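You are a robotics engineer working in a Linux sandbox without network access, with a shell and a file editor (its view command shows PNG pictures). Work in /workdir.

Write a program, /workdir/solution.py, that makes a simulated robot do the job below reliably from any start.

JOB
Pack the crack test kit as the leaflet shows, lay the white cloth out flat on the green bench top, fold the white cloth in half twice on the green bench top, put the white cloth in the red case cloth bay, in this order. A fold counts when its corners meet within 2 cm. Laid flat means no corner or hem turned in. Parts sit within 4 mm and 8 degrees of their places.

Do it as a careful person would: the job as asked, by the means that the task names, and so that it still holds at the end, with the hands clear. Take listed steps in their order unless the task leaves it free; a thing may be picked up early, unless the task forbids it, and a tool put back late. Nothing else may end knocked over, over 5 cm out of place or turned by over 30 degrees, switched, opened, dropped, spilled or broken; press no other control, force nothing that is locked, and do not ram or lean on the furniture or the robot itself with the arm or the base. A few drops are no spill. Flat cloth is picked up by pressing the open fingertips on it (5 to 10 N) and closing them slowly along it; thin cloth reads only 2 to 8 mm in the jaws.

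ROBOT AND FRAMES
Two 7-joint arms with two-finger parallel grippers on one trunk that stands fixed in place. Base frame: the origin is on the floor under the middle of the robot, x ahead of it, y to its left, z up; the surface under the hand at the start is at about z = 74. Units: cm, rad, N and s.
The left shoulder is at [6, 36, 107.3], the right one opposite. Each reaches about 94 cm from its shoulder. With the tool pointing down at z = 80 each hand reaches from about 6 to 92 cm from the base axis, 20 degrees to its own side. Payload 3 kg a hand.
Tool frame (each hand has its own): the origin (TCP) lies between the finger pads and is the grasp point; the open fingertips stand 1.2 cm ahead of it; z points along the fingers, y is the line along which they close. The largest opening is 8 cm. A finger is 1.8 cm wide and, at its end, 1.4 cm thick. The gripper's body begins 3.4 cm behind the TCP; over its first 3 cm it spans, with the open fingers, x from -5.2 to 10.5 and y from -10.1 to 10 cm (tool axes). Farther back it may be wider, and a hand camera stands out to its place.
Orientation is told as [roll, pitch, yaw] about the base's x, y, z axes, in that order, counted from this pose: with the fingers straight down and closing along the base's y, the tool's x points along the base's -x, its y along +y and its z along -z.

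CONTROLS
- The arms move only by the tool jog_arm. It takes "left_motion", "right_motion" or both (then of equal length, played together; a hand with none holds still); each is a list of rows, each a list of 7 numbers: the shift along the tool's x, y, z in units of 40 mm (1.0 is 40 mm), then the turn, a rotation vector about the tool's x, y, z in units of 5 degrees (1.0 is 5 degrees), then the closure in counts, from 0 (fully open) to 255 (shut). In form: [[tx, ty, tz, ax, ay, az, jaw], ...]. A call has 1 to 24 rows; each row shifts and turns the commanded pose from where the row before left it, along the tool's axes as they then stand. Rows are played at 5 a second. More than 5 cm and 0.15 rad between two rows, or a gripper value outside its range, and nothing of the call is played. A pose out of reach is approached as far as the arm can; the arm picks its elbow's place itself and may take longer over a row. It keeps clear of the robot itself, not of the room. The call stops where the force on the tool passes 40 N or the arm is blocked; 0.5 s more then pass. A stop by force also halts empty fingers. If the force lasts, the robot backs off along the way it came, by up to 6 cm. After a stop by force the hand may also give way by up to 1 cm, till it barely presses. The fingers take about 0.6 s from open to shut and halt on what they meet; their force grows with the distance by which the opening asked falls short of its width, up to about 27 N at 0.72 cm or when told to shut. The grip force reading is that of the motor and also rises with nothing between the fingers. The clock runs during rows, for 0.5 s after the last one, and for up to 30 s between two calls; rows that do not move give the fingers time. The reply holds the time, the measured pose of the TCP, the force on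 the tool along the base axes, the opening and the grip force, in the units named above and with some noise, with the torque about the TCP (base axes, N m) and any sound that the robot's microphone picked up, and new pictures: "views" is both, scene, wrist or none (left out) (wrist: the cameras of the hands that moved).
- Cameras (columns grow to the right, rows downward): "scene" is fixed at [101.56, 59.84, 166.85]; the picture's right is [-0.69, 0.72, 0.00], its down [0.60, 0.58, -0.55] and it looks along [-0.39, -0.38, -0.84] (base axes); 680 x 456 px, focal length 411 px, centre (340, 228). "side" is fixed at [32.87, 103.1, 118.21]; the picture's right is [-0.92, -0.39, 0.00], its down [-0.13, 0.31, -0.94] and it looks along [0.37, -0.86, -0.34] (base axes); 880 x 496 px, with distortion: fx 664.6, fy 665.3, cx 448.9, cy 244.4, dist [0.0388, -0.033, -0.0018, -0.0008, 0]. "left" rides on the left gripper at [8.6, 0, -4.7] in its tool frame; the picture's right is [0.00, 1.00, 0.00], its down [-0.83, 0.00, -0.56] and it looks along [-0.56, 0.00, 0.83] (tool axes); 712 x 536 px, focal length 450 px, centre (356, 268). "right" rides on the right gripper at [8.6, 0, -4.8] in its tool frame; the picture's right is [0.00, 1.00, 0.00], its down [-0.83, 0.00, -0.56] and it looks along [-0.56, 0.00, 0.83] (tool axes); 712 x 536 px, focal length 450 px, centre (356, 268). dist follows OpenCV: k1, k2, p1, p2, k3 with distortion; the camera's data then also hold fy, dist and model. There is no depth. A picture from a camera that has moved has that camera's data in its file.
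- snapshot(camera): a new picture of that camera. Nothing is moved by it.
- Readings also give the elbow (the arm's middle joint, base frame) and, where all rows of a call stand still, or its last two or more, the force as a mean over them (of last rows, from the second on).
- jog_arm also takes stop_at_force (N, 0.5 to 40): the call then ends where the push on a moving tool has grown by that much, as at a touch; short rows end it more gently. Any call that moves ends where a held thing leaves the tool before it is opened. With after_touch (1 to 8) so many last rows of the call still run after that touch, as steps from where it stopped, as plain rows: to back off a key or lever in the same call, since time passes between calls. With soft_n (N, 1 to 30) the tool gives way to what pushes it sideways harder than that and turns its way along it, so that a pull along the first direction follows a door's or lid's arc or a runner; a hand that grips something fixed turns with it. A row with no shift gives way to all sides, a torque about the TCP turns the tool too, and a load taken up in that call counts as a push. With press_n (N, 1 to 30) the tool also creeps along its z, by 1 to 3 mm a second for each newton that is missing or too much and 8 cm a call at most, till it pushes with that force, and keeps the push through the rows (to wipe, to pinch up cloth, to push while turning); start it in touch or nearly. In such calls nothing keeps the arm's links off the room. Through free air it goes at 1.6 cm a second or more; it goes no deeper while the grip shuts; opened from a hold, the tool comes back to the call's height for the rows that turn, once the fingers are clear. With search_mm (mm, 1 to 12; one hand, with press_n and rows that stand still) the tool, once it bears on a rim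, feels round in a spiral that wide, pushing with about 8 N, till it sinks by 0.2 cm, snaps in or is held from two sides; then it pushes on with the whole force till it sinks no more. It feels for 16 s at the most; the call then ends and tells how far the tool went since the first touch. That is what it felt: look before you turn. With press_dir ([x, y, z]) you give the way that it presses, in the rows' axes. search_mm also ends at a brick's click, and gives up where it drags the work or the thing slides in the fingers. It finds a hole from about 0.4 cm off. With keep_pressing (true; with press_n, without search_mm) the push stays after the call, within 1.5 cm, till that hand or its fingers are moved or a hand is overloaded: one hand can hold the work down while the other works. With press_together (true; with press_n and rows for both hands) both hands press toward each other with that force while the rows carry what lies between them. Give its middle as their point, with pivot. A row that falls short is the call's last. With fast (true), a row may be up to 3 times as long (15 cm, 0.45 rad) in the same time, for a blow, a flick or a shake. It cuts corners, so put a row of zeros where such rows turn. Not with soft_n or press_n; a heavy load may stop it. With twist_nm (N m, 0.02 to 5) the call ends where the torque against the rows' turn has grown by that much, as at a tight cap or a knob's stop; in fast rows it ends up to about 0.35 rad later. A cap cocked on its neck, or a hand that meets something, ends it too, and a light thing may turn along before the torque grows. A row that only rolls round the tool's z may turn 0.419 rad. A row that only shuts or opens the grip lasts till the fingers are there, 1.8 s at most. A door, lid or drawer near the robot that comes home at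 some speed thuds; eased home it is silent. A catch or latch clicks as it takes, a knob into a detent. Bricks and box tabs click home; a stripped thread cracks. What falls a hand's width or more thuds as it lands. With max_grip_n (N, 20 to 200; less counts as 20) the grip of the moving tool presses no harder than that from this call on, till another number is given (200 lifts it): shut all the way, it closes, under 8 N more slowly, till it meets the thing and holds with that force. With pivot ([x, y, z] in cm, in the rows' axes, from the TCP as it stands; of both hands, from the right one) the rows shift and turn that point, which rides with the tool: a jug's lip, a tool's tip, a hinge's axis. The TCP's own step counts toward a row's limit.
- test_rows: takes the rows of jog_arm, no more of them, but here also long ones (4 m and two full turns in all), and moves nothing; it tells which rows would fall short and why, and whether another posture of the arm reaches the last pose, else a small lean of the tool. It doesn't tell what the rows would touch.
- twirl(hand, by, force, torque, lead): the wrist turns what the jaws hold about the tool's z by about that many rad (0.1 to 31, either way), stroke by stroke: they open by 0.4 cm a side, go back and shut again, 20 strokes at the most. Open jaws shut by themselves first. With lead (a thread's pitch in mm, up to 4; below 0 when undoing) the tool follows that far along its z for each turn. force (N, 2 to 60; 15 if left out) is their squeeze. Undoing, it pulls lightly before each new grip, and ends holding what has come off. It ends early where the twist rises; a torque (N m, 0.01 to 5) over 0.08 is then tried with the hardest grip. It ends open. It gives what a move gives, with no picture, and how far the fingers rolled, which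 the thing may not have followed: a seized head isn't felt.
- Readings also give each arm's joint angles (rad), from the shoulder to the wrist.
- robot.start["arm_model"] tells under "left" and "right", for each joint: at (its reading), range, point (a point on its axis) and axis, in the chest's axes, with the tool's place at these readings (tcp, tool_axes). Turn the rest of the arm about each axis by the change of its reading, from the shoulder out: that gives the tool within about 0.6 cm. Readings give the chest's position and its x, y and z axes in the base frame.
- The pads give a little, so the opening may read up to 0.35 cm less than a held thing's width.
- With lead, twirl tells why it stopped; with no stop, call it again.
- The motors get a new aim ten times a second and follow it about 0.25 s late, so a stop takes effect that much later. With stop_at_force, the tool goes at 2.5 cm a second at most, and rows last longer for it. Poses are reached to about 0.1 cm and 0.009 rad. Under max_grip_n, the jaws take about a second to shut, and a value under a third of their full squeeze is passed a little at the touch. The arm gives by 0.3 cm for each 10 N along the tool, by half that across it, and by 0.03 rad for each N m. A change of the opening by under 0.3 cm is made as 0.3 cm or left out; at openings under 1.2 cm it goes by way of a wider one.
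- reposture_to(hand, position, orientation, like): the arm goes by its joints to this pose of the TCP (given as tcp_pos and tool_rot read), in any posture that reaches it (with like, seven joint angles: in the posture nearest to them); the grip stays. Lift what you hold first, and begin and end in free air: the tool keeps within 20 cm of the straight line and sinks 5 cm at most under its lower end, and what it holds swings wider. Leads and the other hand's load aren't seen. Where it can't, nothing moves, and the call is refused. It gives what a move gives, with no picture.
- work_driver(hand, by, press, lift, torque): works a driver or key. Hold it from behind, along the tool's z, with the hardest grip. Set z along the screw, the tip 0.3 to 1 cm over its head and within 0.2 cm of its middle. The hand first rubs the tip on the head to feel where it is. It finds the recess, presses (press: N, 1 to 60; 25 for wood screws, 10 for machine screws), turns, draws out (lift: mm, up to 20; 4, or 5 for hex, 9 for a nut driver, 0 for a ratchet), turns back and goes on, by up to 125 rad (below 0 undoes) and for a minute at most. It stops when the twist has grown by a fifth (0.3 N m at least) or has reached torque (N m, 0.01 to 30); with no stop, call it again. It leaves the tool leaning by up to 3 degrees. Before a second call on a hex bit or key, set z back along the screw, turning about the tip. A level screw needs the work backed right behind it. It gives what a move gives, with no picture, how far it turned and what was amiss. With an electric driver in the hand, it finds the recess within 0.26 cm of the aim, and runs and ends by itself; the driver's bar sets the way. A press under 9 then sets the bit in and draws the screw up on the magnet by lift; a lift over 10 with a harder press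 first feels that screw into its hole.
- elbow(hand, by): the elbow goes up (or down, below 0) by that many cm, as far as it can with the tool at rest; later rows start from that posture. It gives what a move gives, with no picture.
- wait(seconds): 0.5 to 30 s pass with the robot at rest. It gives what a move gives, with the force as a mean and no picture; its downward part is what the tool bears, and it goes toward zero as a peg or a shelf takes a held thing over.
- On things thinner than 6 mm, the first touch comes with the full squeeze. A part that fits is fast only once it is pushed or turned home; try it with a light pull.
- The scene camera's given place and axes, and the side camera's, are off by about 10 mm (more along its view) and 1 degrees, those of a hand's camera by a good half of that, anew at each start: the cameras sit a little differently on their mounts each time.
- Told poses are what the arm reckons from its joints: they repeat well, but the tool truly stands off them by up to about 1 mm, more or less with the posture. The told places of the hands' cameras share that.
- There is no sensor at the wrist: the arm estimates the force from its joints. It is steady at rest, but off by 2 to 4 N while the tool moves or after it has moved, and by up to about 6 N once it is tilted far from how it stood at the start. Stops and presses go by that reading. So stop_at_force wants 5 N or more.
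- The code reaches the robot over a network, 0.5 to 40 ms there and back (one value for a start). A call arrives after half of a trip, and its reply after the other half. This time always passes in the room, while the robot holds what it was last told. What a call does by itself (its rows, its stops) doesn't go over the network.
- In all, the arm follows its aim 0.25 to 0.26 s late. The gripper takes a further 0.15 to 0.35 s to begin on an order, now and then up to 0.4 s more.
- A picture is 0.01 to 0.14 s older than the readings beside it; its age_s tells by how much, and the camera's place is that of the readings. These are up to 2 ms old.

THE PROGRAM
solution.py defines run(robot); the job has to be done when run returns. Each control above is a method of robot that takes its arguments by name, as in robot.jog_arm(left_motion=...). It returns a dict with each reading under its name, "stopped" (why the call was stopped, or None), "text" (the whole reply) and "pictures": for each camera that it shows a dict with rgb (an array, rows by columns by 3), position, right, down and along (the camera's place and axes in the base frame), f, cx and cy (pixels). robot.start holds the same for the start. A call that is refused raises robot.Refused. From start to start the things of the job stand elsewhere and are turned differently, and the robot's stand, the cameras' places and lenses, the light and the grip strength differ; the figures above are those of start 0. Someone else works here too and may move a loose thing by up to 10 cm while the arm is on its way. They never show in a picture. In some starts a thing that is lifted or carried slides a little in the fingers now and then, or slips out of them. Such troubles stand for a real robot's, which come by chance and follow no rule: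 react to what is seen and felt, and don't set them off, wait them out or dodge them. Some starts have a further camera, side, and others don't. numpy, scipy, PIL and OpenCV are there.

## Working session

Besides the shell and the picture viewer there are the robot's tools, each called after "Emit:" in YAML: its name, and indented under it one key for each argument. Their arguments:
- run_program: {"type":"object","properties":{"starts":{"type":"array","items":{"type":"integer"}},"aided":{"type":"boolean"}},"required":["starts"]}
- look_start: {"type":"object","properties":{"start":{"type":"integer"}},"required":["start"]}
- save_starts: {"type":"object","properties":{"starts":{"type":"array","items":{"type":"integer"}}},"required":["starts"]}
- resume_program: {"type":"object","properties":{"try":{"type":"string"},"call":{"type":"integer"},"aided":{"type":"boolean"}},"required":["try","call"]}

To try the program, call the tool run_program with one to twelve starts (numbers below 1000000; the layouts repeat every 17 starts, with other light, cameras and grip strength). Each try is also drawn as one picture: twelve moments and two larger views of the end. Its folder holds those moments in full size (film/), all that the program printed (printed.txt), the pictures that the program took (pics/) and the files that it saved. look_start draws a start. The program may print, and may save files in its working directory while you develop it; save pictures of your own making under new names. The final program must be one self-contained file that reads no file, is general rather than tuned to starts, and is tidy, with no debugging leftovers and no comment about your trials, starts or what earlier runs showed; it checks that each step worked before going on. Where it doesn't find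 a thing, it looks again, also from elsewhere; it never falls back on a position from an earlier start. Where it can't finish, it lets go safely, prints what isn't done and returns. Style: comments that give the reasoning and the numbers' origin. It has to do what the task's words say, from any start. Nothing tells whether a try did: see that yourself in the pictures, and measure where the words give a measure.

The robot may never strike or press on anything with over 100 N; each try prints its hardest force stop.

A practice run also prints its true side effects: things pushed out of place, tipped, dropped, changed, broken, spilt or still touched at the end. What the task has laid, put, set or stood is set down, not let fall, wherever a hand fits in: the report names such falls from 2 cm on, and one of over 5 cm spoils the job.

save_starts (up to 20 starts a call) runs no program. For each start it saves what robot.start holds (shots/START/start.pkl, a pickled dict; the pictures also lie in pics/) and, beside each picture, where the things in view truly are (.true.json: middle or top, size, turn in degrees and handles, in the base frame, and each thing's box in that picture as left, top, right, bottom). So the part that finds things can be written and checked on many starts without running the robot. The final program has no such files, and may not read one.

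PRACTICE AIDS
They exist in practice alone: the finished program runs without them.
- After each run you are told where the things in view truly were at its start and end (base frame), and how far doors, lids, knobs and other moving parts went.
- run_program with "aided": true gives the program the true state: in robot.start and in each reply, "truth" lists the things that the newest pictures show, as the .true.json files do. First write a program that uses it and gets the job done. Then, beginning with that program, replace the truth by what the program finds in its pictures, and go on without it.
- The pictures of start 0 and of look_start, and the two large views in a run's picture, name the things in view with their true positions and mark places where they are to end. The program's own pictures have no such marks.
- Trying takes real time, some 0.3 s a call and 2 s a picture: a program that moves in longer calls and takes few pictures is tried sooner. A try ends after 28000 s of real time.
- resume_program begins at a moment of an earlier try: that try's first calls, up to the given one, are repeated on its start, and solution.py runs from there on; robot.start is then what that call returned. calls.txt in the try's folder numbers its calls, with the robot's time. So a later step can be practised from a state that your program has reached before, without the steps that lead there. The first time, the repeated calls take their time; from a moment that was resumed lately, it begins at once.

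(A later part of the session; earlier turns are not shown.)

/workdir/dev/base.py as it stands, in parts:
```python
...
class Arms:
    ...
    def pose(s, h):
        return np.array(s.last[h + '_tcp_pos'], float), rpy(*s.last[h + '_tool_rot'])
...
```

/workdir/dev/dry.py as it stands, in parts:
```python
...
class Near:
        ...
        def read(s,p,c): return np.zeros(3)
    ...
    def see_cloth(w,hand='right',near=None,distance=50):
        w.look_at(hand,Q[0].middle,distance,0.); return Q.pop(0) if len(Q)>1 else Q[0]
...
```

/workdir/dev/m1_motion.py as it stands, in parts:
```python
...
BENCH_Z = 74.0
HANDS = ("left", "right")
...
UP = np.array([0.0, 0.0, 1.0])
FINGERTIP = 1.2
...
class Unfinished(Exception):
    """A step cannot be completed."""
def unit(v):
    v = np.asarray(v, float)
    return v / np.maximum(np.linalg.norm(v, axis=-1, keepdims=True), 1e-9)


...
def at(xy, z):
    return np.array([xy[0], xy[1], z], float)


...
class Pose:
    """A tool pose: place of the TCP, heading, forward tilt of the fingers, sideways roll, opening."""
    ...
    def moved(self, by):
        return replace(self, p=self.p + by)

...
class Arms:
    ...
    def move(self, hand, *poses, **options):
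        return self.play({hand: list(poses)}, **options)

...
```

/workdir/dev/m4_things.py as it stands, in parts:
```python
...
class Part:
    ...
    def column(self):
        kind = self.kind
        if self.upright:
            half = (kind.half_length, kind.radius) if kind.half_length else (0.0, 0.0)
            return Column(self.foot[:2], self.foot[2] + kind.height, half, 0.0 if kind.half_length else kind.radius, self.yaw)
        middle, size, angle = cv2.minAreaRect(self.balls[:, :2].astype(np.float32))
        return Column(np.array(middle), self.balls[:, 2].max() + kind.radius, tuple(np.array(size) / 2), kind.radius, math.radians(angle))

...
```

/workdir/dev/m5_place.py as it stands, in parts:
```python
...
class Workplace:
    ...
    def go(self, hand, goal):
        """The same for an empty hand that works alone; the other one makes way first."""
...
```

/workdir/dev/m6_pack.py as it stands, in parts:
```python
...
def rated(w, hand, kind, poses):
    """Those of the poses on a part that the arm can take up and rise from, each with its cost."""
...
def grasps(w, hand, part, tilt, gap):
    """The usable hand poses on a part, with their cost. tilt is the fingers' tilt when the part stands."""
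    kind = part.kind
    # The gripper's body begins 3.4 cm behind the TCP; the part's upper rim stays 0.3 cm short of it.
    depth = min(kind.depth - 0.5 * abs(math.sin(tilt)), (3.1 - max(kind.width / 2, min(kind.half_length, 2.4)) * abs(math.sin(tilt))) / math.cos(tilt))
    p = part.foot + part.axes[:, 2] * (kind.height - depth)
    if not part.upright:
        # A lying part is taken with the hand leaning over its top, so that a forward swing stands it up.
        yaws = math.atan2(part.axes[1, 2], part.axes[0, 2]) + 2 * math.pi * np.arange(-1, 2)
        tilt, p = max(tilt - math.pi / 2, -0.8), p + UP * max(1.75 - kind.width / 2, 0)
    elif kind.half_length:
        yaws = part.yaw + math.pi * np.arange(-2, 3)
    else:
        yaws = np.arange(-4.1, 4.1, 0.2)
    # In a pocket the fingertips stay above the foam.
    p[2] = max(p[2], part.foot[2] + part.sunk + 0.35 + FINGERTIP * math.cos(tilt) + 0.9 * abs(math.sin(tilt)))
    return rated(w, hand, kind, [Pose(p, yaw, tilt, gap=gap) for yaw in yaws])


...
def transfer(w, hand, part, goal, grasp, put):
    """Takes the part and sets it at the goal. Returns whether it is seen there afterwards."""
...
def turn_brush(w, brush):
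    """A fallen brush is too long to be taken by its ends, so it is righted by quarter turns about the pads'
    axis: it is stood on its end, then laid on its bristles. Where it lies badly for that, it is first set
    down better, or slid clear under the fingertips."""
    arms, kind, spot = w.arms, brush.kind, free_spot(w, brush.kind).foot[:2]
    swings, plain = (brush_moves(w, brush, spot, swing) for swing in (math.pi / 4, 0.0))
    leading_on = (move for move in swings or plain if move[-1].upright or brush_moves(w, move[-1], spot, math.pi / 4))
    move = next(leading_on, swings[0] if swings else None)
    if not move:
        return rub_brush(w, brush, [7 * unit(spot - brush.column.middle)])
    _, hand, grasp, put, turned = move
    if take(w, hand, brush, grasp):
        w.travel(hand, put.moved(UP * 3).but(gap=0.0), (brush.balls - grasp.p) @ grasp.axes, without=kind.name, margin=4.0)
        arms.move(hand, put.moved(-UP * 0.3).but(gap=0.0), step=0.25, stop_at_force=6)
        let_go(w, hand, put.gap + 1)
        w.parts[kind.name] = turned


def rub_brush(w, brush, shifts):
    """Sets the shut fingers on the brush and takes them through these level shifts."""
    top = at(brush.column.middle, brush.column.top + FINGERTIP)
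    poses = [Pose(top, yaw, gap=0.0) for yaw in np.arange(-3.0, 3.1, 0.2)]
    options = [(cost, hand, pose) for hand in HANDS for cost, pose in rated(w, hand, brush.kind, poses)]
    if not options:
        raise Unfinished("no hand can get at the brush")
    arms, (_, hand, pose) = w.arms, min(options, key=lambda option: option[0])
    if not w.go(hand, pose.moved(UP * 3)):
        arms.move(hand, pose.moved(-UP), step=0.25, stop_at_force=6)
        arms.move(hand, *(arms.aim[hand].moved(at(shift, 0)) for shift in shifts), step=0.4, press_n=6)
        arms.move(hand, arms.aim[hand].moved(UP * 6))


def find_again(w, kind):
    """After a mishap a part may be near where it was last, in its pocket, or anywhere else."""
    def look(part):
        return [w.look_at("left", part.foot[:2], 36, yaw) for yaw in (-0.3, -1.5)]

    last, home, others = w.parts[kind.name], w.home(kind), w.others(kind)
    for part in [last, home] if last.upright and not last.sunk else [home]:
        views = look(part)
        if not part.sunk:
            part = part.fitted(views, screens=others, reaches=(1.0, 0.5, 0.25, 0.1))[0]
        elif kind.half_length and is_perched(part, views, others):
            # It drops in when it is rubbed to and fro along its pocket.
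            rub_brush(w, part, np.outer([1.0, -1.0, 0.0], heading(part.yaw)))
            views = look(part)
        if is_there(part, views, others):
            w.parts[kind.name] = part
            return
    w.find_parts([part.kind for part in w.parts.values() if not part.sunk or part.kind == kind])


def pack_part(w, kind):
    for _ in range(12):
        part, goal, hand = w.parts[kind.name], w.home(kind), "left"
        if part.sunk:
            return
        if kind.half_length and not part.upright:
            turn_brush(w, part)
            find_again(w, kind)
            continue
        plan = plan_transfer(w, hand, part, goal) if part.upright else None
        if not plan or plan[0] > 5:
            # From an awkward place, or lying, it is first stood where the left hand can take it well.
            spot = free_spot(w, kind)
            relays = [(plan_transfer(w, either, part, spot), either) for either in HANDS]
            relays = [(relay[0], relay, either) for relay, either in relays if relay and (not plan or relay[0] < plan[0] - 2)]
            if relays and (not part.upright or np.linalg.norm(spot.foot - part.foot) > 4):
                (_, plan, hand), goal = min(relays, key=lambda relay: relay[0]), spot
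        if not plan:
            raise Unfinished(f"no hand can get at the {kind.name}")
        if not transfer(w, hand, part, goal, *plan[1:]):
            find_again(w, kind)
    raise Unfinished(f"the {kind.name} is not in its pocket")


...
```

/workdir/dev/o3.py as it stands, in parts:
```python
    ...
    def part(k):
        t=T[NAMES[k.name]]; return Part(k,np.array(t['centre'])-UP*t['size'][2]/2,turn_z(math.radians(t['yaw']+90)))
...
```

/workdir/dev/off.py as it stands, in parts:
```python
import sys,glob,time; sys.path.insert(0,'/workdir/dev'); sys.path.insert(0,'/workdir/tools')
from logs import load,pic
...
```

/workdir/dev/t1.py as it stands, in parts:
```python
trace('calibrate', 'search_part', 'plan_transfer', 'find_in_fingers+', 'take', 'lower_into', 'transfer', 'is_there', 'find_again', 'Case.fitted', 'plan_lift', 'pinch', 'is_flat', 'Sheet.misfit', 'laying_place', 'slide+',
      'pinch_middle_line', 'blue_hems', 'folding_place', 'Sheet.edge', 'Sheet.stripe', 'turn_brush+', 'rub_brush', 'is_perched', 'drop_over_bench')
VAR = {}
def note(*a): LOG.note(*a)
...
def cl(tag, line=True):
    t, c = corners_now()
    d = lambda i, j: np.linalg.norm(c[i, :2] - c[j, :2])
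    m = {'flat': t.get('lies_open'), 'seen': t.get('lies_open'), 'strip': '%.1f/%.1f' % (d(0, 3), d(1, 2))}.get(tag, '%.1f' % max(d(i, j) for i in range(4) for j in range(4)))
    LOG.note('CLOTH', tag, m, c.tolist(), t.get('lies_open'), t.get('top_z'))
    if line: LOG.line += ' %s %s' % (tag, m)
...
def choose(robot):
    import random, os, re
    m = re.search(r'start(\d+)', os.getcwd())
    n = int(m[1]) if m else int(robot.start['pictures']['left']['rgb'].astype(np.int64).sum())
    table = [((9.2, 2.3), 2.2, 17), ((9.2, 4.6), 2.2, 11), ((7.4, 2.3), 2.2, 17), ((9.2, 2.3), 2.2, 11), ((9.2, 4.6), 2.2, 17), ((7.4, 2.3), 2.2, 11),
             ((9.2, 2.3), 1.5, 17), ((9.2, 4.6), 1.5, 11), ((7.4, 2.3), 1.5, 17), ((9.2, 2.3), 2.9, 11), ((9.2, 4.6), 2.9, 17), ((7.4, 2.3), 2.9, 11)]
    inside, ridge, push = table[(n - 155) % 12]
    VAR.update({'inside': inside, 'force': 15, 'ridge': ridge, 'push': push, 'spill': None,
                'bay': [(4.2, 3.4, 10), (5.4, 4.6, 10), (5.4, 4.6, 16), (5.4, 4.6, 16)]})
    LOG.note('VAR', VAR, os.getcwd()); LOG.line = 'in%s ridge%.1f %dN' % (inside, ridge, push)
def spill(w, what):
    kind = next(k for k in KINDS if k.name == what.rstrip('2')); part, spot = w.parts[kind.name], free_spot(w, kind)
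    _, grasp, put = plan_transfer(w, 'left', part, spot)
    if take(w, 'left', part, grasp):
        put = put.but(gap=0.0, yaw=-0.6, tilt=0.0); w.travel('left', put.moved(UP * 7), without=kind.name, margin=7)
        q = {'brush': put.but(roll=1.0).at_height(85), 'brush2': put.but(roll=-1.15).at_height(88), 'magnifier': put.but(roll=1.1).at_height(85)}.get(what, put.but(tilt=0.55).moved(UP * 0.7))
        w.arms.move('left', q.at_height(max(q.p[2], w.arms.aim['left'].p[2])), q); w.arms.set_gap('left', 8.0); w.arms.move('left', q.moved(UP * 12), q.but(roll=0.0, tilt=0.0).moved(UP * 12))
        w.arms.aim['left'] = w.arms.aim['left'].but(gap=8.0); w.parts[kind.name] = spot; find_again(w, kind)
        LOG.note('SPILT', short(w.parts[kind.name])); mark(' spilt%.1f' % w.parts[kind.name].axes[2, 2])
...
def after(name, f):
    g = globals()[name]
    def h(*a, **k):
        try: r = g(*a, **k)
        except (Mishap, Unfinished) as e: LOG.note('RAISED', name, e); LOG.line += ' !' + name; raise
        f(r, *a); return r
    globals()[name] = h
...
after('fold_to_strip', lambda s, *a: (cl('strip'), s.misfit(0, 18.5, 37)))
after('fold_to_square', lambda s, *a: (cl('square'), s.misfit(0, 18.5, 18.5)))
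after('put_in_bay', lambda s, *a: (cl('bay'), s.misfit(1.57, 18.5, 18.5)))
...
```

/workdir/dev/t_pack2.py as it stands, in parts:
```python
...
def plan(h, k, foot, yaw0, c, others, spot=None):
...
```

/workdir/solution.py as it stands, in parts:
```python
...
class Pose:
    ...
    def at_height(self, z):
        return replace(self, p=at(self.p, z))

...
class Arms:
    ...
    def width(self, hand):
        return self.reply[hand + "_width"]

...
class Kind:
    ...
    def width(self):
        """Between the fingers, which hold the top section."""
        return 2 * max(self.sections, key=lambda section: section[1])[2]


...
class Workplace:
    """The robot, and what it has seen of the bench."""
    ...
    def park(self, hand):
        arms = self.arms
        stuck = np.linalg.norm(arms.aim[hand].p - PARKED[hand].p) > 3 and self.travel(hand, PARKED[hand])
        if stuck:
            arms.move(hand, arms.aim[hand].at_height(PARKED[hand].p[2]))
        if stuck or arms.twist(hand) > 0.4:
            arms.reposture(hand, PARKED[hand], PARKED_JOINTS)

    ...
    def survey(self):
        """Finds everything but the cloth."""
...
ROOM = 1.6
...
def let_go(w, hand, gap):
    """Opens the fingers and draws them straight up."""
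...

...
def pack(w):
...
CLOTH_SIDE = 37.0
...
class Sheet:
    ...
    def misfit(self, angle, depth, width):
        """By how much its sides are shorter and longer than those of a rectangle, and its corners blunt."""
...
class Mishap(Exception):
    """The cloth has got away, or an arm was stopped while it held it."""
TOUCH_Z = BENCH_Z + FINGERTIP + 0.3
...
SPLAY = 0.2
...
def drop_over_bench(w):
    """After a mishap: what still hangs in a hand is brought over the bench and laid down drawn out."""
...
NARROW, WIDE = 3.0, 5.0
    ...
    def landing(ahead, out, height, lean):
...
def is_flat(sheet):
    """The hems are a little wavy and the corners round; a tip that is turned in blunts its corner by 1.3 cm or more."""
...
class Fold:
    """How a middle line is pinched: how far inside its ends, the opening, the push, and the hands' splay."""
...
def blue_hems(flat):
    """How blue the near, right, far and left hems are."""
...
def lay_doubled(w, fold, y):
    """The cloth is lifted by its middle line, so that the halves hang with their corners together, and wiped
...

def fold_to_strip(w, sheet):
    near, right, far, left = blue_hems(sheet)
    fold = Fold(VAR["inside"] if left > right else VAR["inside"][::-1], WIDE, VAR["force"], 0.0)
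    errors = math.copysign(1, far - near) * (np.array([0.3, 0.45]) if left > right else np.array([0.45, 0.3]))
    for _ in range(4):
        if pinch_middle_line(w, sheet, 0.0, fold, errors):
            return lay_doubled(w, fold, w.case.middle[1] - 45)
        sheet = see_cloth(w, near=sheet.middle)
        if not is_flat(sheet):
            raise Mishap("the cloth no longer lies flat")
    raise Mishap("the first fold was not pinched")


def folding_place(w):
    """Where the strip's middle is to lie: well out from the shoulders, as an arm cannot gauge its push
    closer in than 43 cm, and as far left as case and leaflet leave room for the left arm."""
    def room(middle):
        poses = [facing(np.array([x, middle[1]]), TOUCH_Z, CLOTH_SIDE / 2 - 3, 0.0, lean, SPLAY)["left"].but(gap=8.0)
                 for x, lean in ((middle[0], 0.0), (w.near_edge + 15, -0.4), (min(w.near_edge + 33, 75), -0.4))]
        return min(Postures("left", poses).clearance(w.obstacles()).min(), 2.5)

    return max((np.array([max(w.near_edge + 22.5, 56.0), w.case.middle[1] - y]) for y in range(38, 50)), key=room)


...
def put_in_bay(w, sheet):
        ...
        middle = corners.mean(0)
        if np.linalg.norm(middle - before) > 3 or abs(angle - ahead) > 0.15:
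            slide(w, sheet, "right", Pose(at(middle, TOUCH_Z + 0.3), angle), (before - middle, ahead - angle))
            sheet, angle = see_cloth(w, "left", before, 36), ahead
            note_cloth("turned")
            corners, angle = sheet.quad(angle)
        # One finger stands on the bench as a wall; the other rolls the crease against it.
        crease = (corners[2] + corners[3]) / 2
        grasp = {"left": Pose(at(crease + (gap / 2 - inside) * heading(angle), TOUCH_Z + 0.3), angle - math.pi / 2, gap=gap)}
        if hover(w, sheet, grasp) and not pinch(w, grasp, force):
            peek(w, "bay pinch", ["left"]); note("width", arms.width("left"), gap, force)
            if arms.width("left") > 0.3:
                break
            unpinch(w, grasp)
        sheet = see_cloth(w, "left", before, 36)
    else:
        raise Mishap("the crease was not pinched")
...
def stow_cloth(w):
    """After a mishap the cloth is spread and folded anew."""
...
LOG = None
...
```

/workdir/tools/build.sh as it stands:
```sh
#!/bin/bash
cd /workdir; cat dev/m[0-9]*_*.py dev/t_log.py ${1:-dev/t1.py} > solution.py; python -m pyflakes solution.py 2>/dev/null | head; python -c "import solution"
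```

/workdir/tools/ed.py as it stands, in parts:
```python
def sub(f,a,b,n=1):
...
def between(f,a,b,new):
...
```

View /workdir/view/a.png

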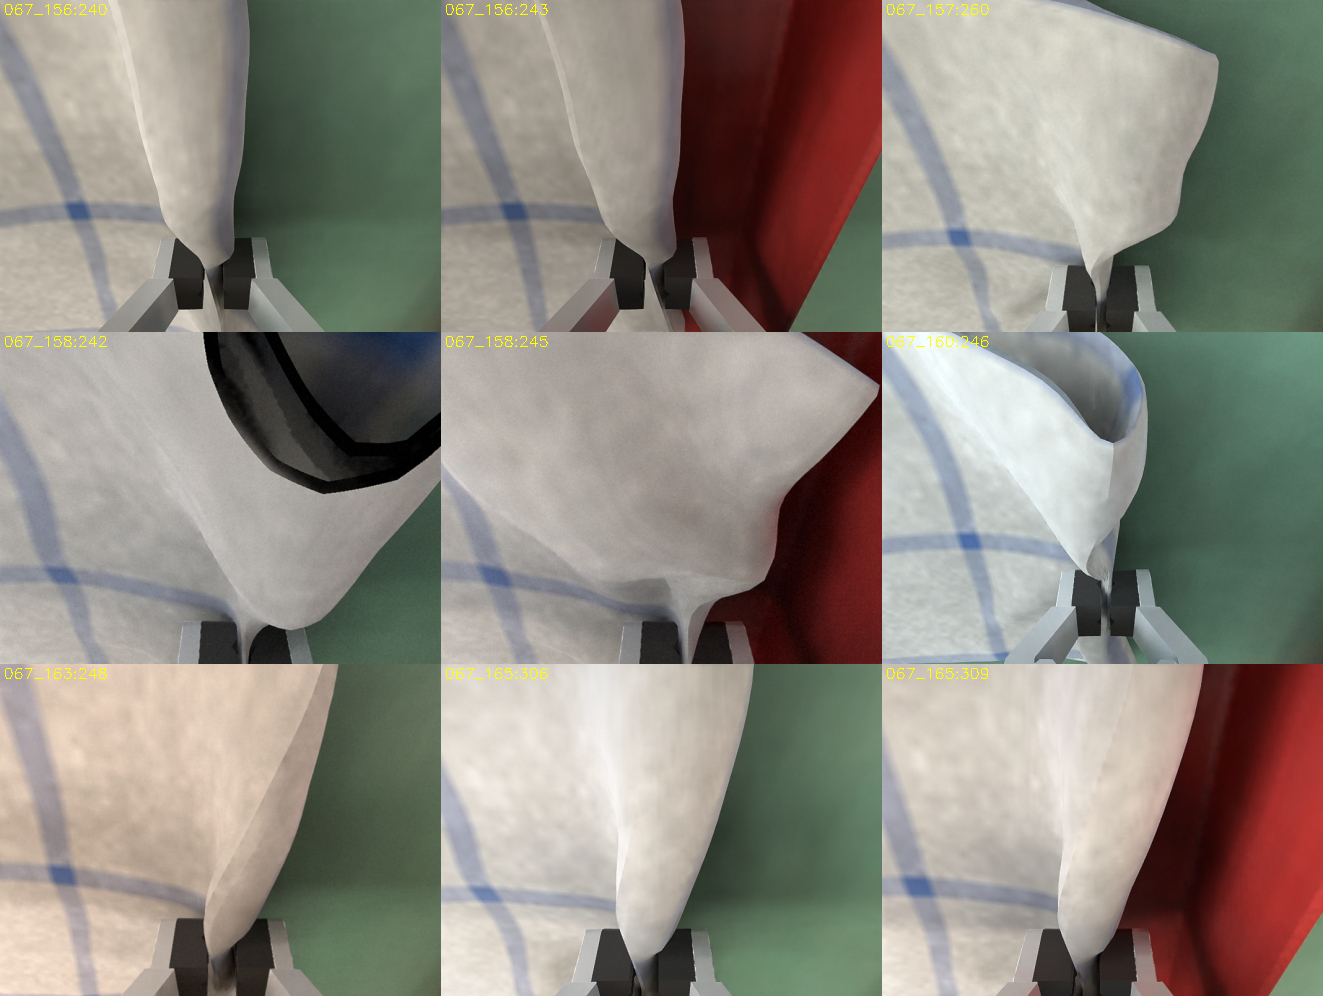

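```bash
cd /workdir && cat tools/ed.py && python3 - <<'E'
import sys; sys.path.insert(0,'/workdir/tools')
from ed import *
sub('m6','''    # In a pocket the fingertips stay above the foam.
    p[2] = max(p[2], part.foot[2] + part.sunk + 0.35 + FINGERTIP * math.cos(tilt) + 0.9 * abs(math.sin(tilt)))''',
'''    # The fingertips stay above the bench, and in a pocket above the foam.
    floor = part.foot[2] + (part.sunk if part.upright else -kind.radius)
    p[2] = max(p[2], floor + 0.35 + FINGERTIP * math.cos(tilt) + 0.9 * abs(math.sin(tilt)))''')
between('m6','def rub_brush(','def find_again(','''def rub(w, part, shifts):
    """Sets the shut fingers on a low part and takes them through these level shifts."""
    top = at(part.column.middle, part.column.top + FINGERTIP)
    poses = [Pose(top, yaw, gap=0.0) for yaw in np.arange(-3.0, 3.1, 0.2)]
    options = [(cost, hand, pose) for hand in HANDS for cost, pose in rated(w, hand, part.kind, poses)]
    if not options or part.column.top > BENCH_Z + 9:
        raise Unfinished(f"no hand can get at the {part.kind.name}")
    arms, (_, hand, pose) = w.arms, min(options, key=lambda option: option[0])
    if not w.go(hand, pose.moved(UP * 3)):
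        arms.move(hand, pose.moved(-UP), step=0.25, stop_at_force=6)
        arms.move(hand, *(arms.aim[hand].moved(at(shift, 0)) for shift in shifts), step=0.4, press_n=6)
        arms.move(hand, arms.aim[hand].moved(UP * 6))


''')
sub('m6','return rub_brush(w, brush, [7 * unit(spot - brush.column.middle)])','return rub(w, brush, [7 * unit(spot - brush.column.middle)])')
sub('m6','rub_brush(w, part, np.outer','rub(w, part, np.outer')
sub('m6','''        if not plan:
            raise Unfinished(f"no hand can get at the {kind.name}")
        if not transfer(w, hand, part, goal, *plan[1:]):''','''            if not plan:
                rub(w, part, [7 * unit(spot.foot[:2] - part.column.middle)])
        if not plan or not transfer(w, hand, part, goal, *plan[1:]):''')
E
sed -n 296,388p dev/m8_cloth.py; sed -n 108,135p dev/m4_things.py
```

```text
def sub(f,a,b,n=1):
    f=f if '/' in f else __import__('glob').glob('/workdir/dev/%s*.py'%f)[0]
    s=open(f).read(); assert s.count(a)>=1,(f,a); open(f,'w').write(s.replace(a,b) if n==0 else s.replace(a,b,n))
def between(f,a,b,new):
    f=f if '/' in f else __import__('glob').glob('/workdir/dev/%s*.py'%f)[0]
    s=open(f).read(); i=s.index(a); j=s.index(b,i) if b else len(s); open(f,'w').write(s[:i]+new+s[j:])
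    to that as the arms reach with fingers almost upright."""
    for x in np.arange(max(34, 64 - w.near_edge), 24, -1.5):
        options = []
        for y in w.case.middle[1] + np.arange(-43, -56, -1.0):
            stations = paths([facing(np.array([w.near_edge + ahead, y]), TOUCH_Z, span, turns=turns, reach=level_reach)
                              for ahead, span in ((22, 35), (x - 3, 35), (x + 4, 38))])
            room = min(Postures("left", stations["left"]).clearance(w.obstacles()).min(), 1.4)
            options.append((room, y, max(poses[-1].tilt for poses in stations.values())))
        _, y, tilt = max(options)
        if tilt < 0.26:
            break
    return x, y


def spread(w, styles):
    """Hangs the cloth by the two corners in front of the bench, draws the hem taut, and wipes the cloth
    over the bench's edge. A hem that touched down on the top first would stay tucked under."""
    turns = [side * styles[hand][0] * math.pi / 4 for hand, side in zip(HANDS, (1, -1))]
    arms, edge, (end, y) = w.arms, w.near_edge, laying_place(w, turns)
    left, right = (arms.aim[hand].p[:2] for hand in HANDS)
    apart = np.linalg.norm(left - right)
    # What is left of the hem between the hands: a diagonal pinch takes up more of it than one along the side hem.
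    taut = CLOTH_SIDE - sum(gap + 0.55 if diagonal else 1.1 for diagonal, gap in styles.values())
    span = np.clip(apart, taut - 3.3, taut - 0.3)

    def held(x, z, span, **options):
        return facing(np.array([edge + x, y]), z, span, turns=turns, **options)

    half_way = ((left + right) / 2 + [edge + 14, y]) / 2
    carry(w, [facing(half_way, 100, (span + apart) / 2, (bearing_of(left - right) - math.pi / 2) / 3, turns=turns),
              held(14, 114, span), held(-3.2, 114, span)], 3.0)
    for _ in range(2):
        if span < taut:
            carry(w, [held(-3.2, 114, taut + 3.2)], 0.4, stop_at_force=6)
            span = arms.aim["left"].p[1] - arms.aim["right"].p[1]
    span -= 0.7
    note("span", span, taut, end)
    outward, down = dict(zip(HANDS, map(heading, turns))), held(end, TOUCH_Z, span, reach=lambda hand, pose: pose)

    def landing(ahead, out, height, lean):
        return {hand: level_reach(hand, leaned(pose.moved(at([ahead, 0] + out * outward[hand], height)), lean * outward[hand]))
                for hand, pose in down.items()}

    # The tips that stick out under the fingers roll under if they touch while hanging straight, so they are swung
    # outward. The way in is shallow, since slack left by a steep one would stay as a pleat along the hem.
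    shorter, back = max(gap for _, gap in styles.values()) - NARROW, 1.0
    carry(w, [held(x, z - shorter, span) for x, z in ((-3.2, 114), (-3.2, 105), (11.5, 103), (0.62 * end, 75.2 + 0.44 * end))]
          + [landing(-5, 0, 2.6, 0.45)], 2.0)
    carry(w, [landing(0, 0, 1.0 + back / 2, 0.45)], 1.0)
    carry(w, [landing(0, 0.8 - back, 0.4, 0.0)], 0.8)
    unpinch(w, {hand: pose.but(gap=styles[hand][1] + 0.6) for hand, pose in landing(0, 0.8 - back, 0, 0).items()},
            {hand: at((styles[hand][1] / 2 + 1 + back) * outward[hand], 0) for hand in HANDS})
    return np.array([edge + end - 13, y])


def smooth(w, sheet):
    """Strokes the cloth out over each far corner while the other hand holds its middle down. That draws out
    pleats, and then the finger slips on the taut cloth."""
    corners, angle = sheet.quad(0.0)
    for hand, side, corner in zip(HANDS, (1, -1), corners[[3, 2]]):
        out, other = unit(corner - corners.mean(0)), OTHER[hand]
        ends = [level_reach(hand, Pose(at(corner + 0.5 * out, TOUCH_Z), angle - side * turn, gap=0.0)) for turn in np.arange(0.8, -0.9, -0.4)]
        postures = Postures(hand, ends)
        end = ends[np.argmax(np.minimum(postures.clearance(w.obstacles()), 2.0) + np.minimum(postures.spare, 0.0))]
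        poses = {hand: end.moved(at(-10 * out, 0)),
                 other: Pose(at(corners.mean(0) - 4 * out, TOUCH_Z), angle + side * math.pi / 2, gap=0.0)}
        if hover(w, sheet, poses) and press(w, poses, 5):
            w.arms.play({hand: [w.arms.aim[hand].moved(at(10 * out, 0))], other: [w.arms.aim[other]]}, step=0.7, press_n=5)
        withdraw(w, HANDS)


def is_flat(sheet):
    """The hems are a little wavy and the corners round; a tip that is turned in blunts its corner by 1.3 cm or more."""
    short, _, blunt = sheet.misfit(0.0, CLOTH_SIDE, CLOTH_SIDE)
    return sheet.area > 0.965 * CLOTH_SIDE ** 2 and short < 1.2 and blunt < 1.05


def overhangs(w, sheet):
    return (sheet.outline[:, 0] < w.near_edge + 0.9).sum() * CELL > 4


def lay_flat(w):
    """Returns the cloth as seen lying flat."""
    near, shunned, styles, spreads, strokes = None, [], {"left": (True, NARROW), "right": (False, NARROW)}, 0, 0
    for _ in range(20):
        sheet = see_cloth(w, near=near)
        near = sheet.middle
        note_cloth("seen")
        if spreads and overhangs(w, sheet) and not shunned and sheet.outline[:, 0].max() < w.near_edge + CLOTH_SIDE + 6:
            shift, turn = np.array([max(w.near_edge + CLOTH_SIDE + 3 - sheet.outline[:, 0].max(), 3.0), 0.0]), 0.0
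        elif is_flat(sheet):
            return sheet
        elif is_open(sheet) and strokes < 2 * spreads:

    @property
    def column(self):
        kind = self.kind
        if self.upright:
            half = (kind.half_length, kind.radius) if kind.half_length else (0.0, 0.0)
            return Column(self.foot[:2], self.foot[2] + kind.height, half, 0.0 if kind.half_length else kind.radius, self.yaw)
        middle, size, angle = cv2.minAreaRect(self.balls[:, :2].astype(np.float32))
        return Column(np.array(middle), self.balls[:, 2].max() + kind.radius, tuple(np.array(size) / 2), kind.radius, math.radians(angle))

    def lookalikes(self):
        """Colours alone do not tell a lying can's cap from its foot, nor just where it ends."""
        if self.upright or self.kind.height < 12:
            return [self]
        along = self.axes[:, 2]
        reverse = replace(self, foot=self.foot + self.kind.height * along, axes=self.axes * [-1, 1, -1])
        return [replace(part, foot=part.foot + shift * along) for part in (self, reverse) for shift in (-1.2, 0, 1.2)]

    def corrected(self, x):
        return replace(self, foot=self.foot + x[:3], axes=Rotation.from_rotvec(x[3:]).as_matrix() @ self.axes)

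    @property
    def frame(self):
        return self.foot, self.axes

    def own_edges(self, eye):
        eye = (eye - self.foot) @ self.axes
        edges = Edges.of(block_outline(self.kind, eye, not self.upright) if self.kind.half_length else round_outline(self.kind, eye))
```

```bash
cd /workdir && python3 - <<'E'
import sys; sys.path.insert(0,'/workdir/tools')
from ed import *
between('m8','def fold_to_strip(','def folding_place(','''def check_fold(sheet, width):
    """Refuses a cloth that is plainly not the rectangle it should be: its layers have come apart or doubled up."""
    if max(sheet.misfit(0.0, CLOTH_SIDE / 2, width)) > 3.5:
        raise Mishap("the cloth has come out of its fold")
    return sheet


def fold_to_strip(w, sheet):
    near, right, far, left = blue_hems(sheet)
    gap, ridge, shift = VAR["first"]
    fold = Fold((9.2, 4.6) if left > right else (4.6, 9.2), gap, 15, 0.0, ridge)
    errors = math.copysign(1, far - near) * (np.array([0.3, 0.45]) if left > right else np.array([0.45, 0.3])) - shift
    for _ in range(4):
        if pinch_middle_line(w, sheet, 0.0, fold, errors):
            return check_fold(lay_doubled(w, fold, w.case.middle[1] - 45), CLOTH_SIDE)
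        sheet = see_cloth(w, near=sheet.middle)
        if not is_flat(sheet):
            raise Mishap("the cloth no longer lies flat")
    raise Mishap("the first fold was not pinched")


''')
sub('m8','''(Fold((1.7, 1.9), 7.95, VAR["push"], SPLAY, VAR["ridge"]), (-0.3, -0.42)) if left > right else \\
                   (Fold((1.9, 1.7), 7.95, VAR["push"], SPLAY, VAR["ridge"]), (-0.42, -0.3))''',
'''(Fold((1.7, 1.9), 7.95, 11, SPLAY, VAR["ridge"]), VAR["aim"]) if left > right else \\
                   (Fold((1.9, 1.7), 7.95, 11, SPLAY, VAR["ridge"]), VAR["aim"][::-1])''')
sub('m8','''TOUCH_Z + 0.3), angle - math.pi / 2, gap=gap)}''','''TOUCH_Z + 0.3), angle - math.pi / 2, roll=-VAR["roll"], gap=gap)}''')
sub('m8','''shorter, back = max(gap for _, gap in styles.values()) - NARROW, 1.0''','''shorter = max(gap for _, gap in styles.values()) - NARROW''')
sub('m8','landing(0, 0, 1.0 + back / 2, 0.45)','landing(0, 0, 1.5, 0.45)')
sub('m8','landing(0, 0.8 - back, 0.4, 0.0)','landing(0, -0.2, 0.4, 0.0)')
sub('m8','landing(0, 0.8 - back, 0, 0)','landing(0, -0.2, 0, 0)')
sub('m8','(styles[hand][1] / 2 + 1 + back)','(styles[hand][1] / 2 + 2)')
sub('m8','''    note("span", span, taut, end)\n''','')
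between('m9','STEPS = ',None,'''def let_go_safely(w):
    """A part that is still held is lowered till it stands, the cloth is laid on the bench."""
    arms = w.arms
    for hand in HANDS:
        if arms.aim[hand].gap == 0 and arms.width(hand) > 1.5:
            arms.move(hand, arms.aim[hand].at_height(TOUCH_Z), step=0.5, stop_at_force=6)
            let_go(w, hand, arms.width(hand) + ROOM)
    if w.doing > 0:
        drop_over_bench(w)


STEPS = ["packing the kit", "laying the cloth flat", "folding it twice", "putting it in the bay"]


def run(robot):
    w = Workplace(robot)
    try:
        w.survey()
        pack(w)
        stow_cloth(w)
    except (Unfinished, robot.Refused) as reason:
        print(f"Not done: {', '.join(STEPS[w.doing:])} ({reason}).")
        let_go_safely(w)
    for hand in HANDS:
        w.park(hand)
''')
sub('/workdir/dev/t1.py',"'rub_brush'","'rub'")
between('/workdir/dev/t1.py','    table = [','def spill(','''    S, W, Q = (5.0, 0, 0), (5.9, 0, 0.45), (7.95, 1.8, 0.4)
    table = [(S, (-0.3, 0.0), 2.2, 0, 0.11, 0, 'torch'), (W, (-0.3, 0.0), 2.2, 0, 0.11, 1, None), (Q, (-0.3, 0.0), 1.8, 0, 0.18, 0, None),
             (S, (-0.3, 0.0), 1.8, 1, 0.18, 1, 'white can'), (S, (-0.3, 0.25), 2.2, 0, 0.11, 0, 'magnifier'), (W, (-0.3, 0.25), 1.8, 0, 0.11, 1, None),
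             (S, (-0.65, -0.1), 2.2, 0, 0.18, 0, None), (W, (-0.65, -0.1), 1.8, 0, 0.18, 1, None), (Q, (-0.65, 0.15), 2.2, 0, 0.11, 0, None),
             (W, (-0.3, 0.0), 2.2, 1, 0.11, 1, None), (S, (-0.3, 0.25), 2.2, 1, 0.18, 0, None), (S, (-0.65, 0.15), 1.8, 0, 0.18, 1, None)]
    first, aim, ridge, soft, roll, deep, what = table[(n - 167) % 12]
    VAR.update({'first': first, 'aim': aim, 'ridge': ridge, 'soft': soft, 'roll': roll, 'spill': what,
                'bay': [(4.2, 3.4, 10), (5.4, 4.6, 10), (5.4, 4.6, 16), (5.4, 4.6, 16)][deep:]})
    LOG.note('VAR', VAR, os.getcwd()); LOG.line = 'f%.1f aim%s r%.1f soft%d roll%.2f deep%d' % (first[0], aim, ridge, soft, roll, deep)
real_rows, real_pml = Arms._rows, pinch_middle_line
def soft_rows(s, hand, steps):
    return [r[:6] + [min(r[6], VAR.get('closure', 255))] for r in real_rows(s, hand, steps)]
Arms._rows = soft_rows
def pinch_middle_line(w, sheet, angle, fold, errors):
    if fold.splay and VAR['soft']: VAR['closure'] = 255 * (1 - 0.5 / 8)
    return real_pml(w, sheet, angle, fold, errors)
''')
sub('/workdir/dev/t1.py',"after('fold_to_square', lambda s, *a: (cl('square'), ","after('fold_to_square', lambda s, *a: (VAR.pop('closure', 0), cl('square'), ")
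E
bash tools/build.sh && python3 -c "import ast;ast.parse(open('solution.py').read())"; python3 -m pyflakes solution.py 2>/dev/null | head; sed -n 1,40p dev/dry.py
```

```text
# dry run of the cloth steps with a fake robot that only integrates rows
__name__='x'
exec(open('/workdir/dev/o5.py').read())
import pickle
VAR={"bay":[(5.4,4.6,10)],"inside":(9.2,2.3),"force":15,"ridge":2.2,"gap":3.4,"push":20,"over":0,"open":4.2}
def second_errors(): return (0,0)
def peek(*a): pass
def both_layers(*a): return True
def note(*a): pass
def note_cloth(t): pass
class Fake:
    def __init__(s):
        s.P={'left':(np.array([36.,52,110]),TOOL_DOWN.copy(),8.),'right':(np.array([36.,-52,110]),TOOL_DOWN.copy(),8.)}; s.n=0; s.start=s.rep(); s.worst=[]
    def rep(s):
        r={'stopped':None,'text':''}
        for h,(p,R,g) in s.P.items():
            r.update({h+'_tcp_pos':p,h+'_tool_rot':Rotation.from_matrix(R@TOOL_DOWN).as_euler('xyz'),h+'_width':max(g,.4),h+'_grip_force':20 if g<.1 else 0,h+'_wrist_force':[0,0,0],h+'_joint angles':[0]*7})
        return r
    def test_rows(s,**k): return {'text':''}
    def jog_arm(s,**k):
        for h in HANDS:
            rows=k.get(h+'_motion',[]); assert len(rows)<=24
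            for r in rows:
                p,R,g=s.P[h]; assert np.linalg.norm(r[:3])*4<=5 and np.linalg.norm(r[3:6])*5/57.3<=.15,r
                s.P[h]=(p+R@np.array(r[:3])*4,R@Rotation.from_rotvec(np.array(r[3:6])*5,degrees=True).as_matrix(),8-r[6]*8/255)
            s.n+=len(rows)/ (2 if len([x for x in k if 'motion' in x])==2 else 1)
        return s.rep()
def rect(c,a,d,wd):
    s=Sheet.__new__(Sheet); s.low=np.array([20.,-80]); g=lattice(np.arange(700),np.arange(1300)).reshape(700,1300,2)*CELL+s.low
    l=np.abs((g-c)@turn_z(a)[:2,:2]); s.mask=(l[...,0]<d/2)&(l[...,1]<wd/2); s.area=s.mask.sum()*.01; s.found=s.whole=True; s.light=s.mask*1.; s.blue=s.mask*0.
    contour = max(cv2.findContours(s.mask.astype(np.uint8), cv2.RETR_EXTERNAL, cv2.CHAIN_APPROX_NONE)[0], key=len); s.outline=s.low+CELL*contour[:,0,::-1]; s.middle=np.array(c,float); s.depth=CELL*ndimage.distance_transform_edt(s.mask); return s
class Near:
    def edge(s,*a): return 0.
    def stripe(s,*a): return 0.
close_up=lambda *a:Near()
_play=Arms.play
import traceback
def play(self,paths,*a,**k):
    who=[f.name for f in traceback.extract_stack() if f.name not in ('<module>','play','move','carry','travel','go','park','set_gap')]
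    steps=self._steps(paths,2.0,.13)
```

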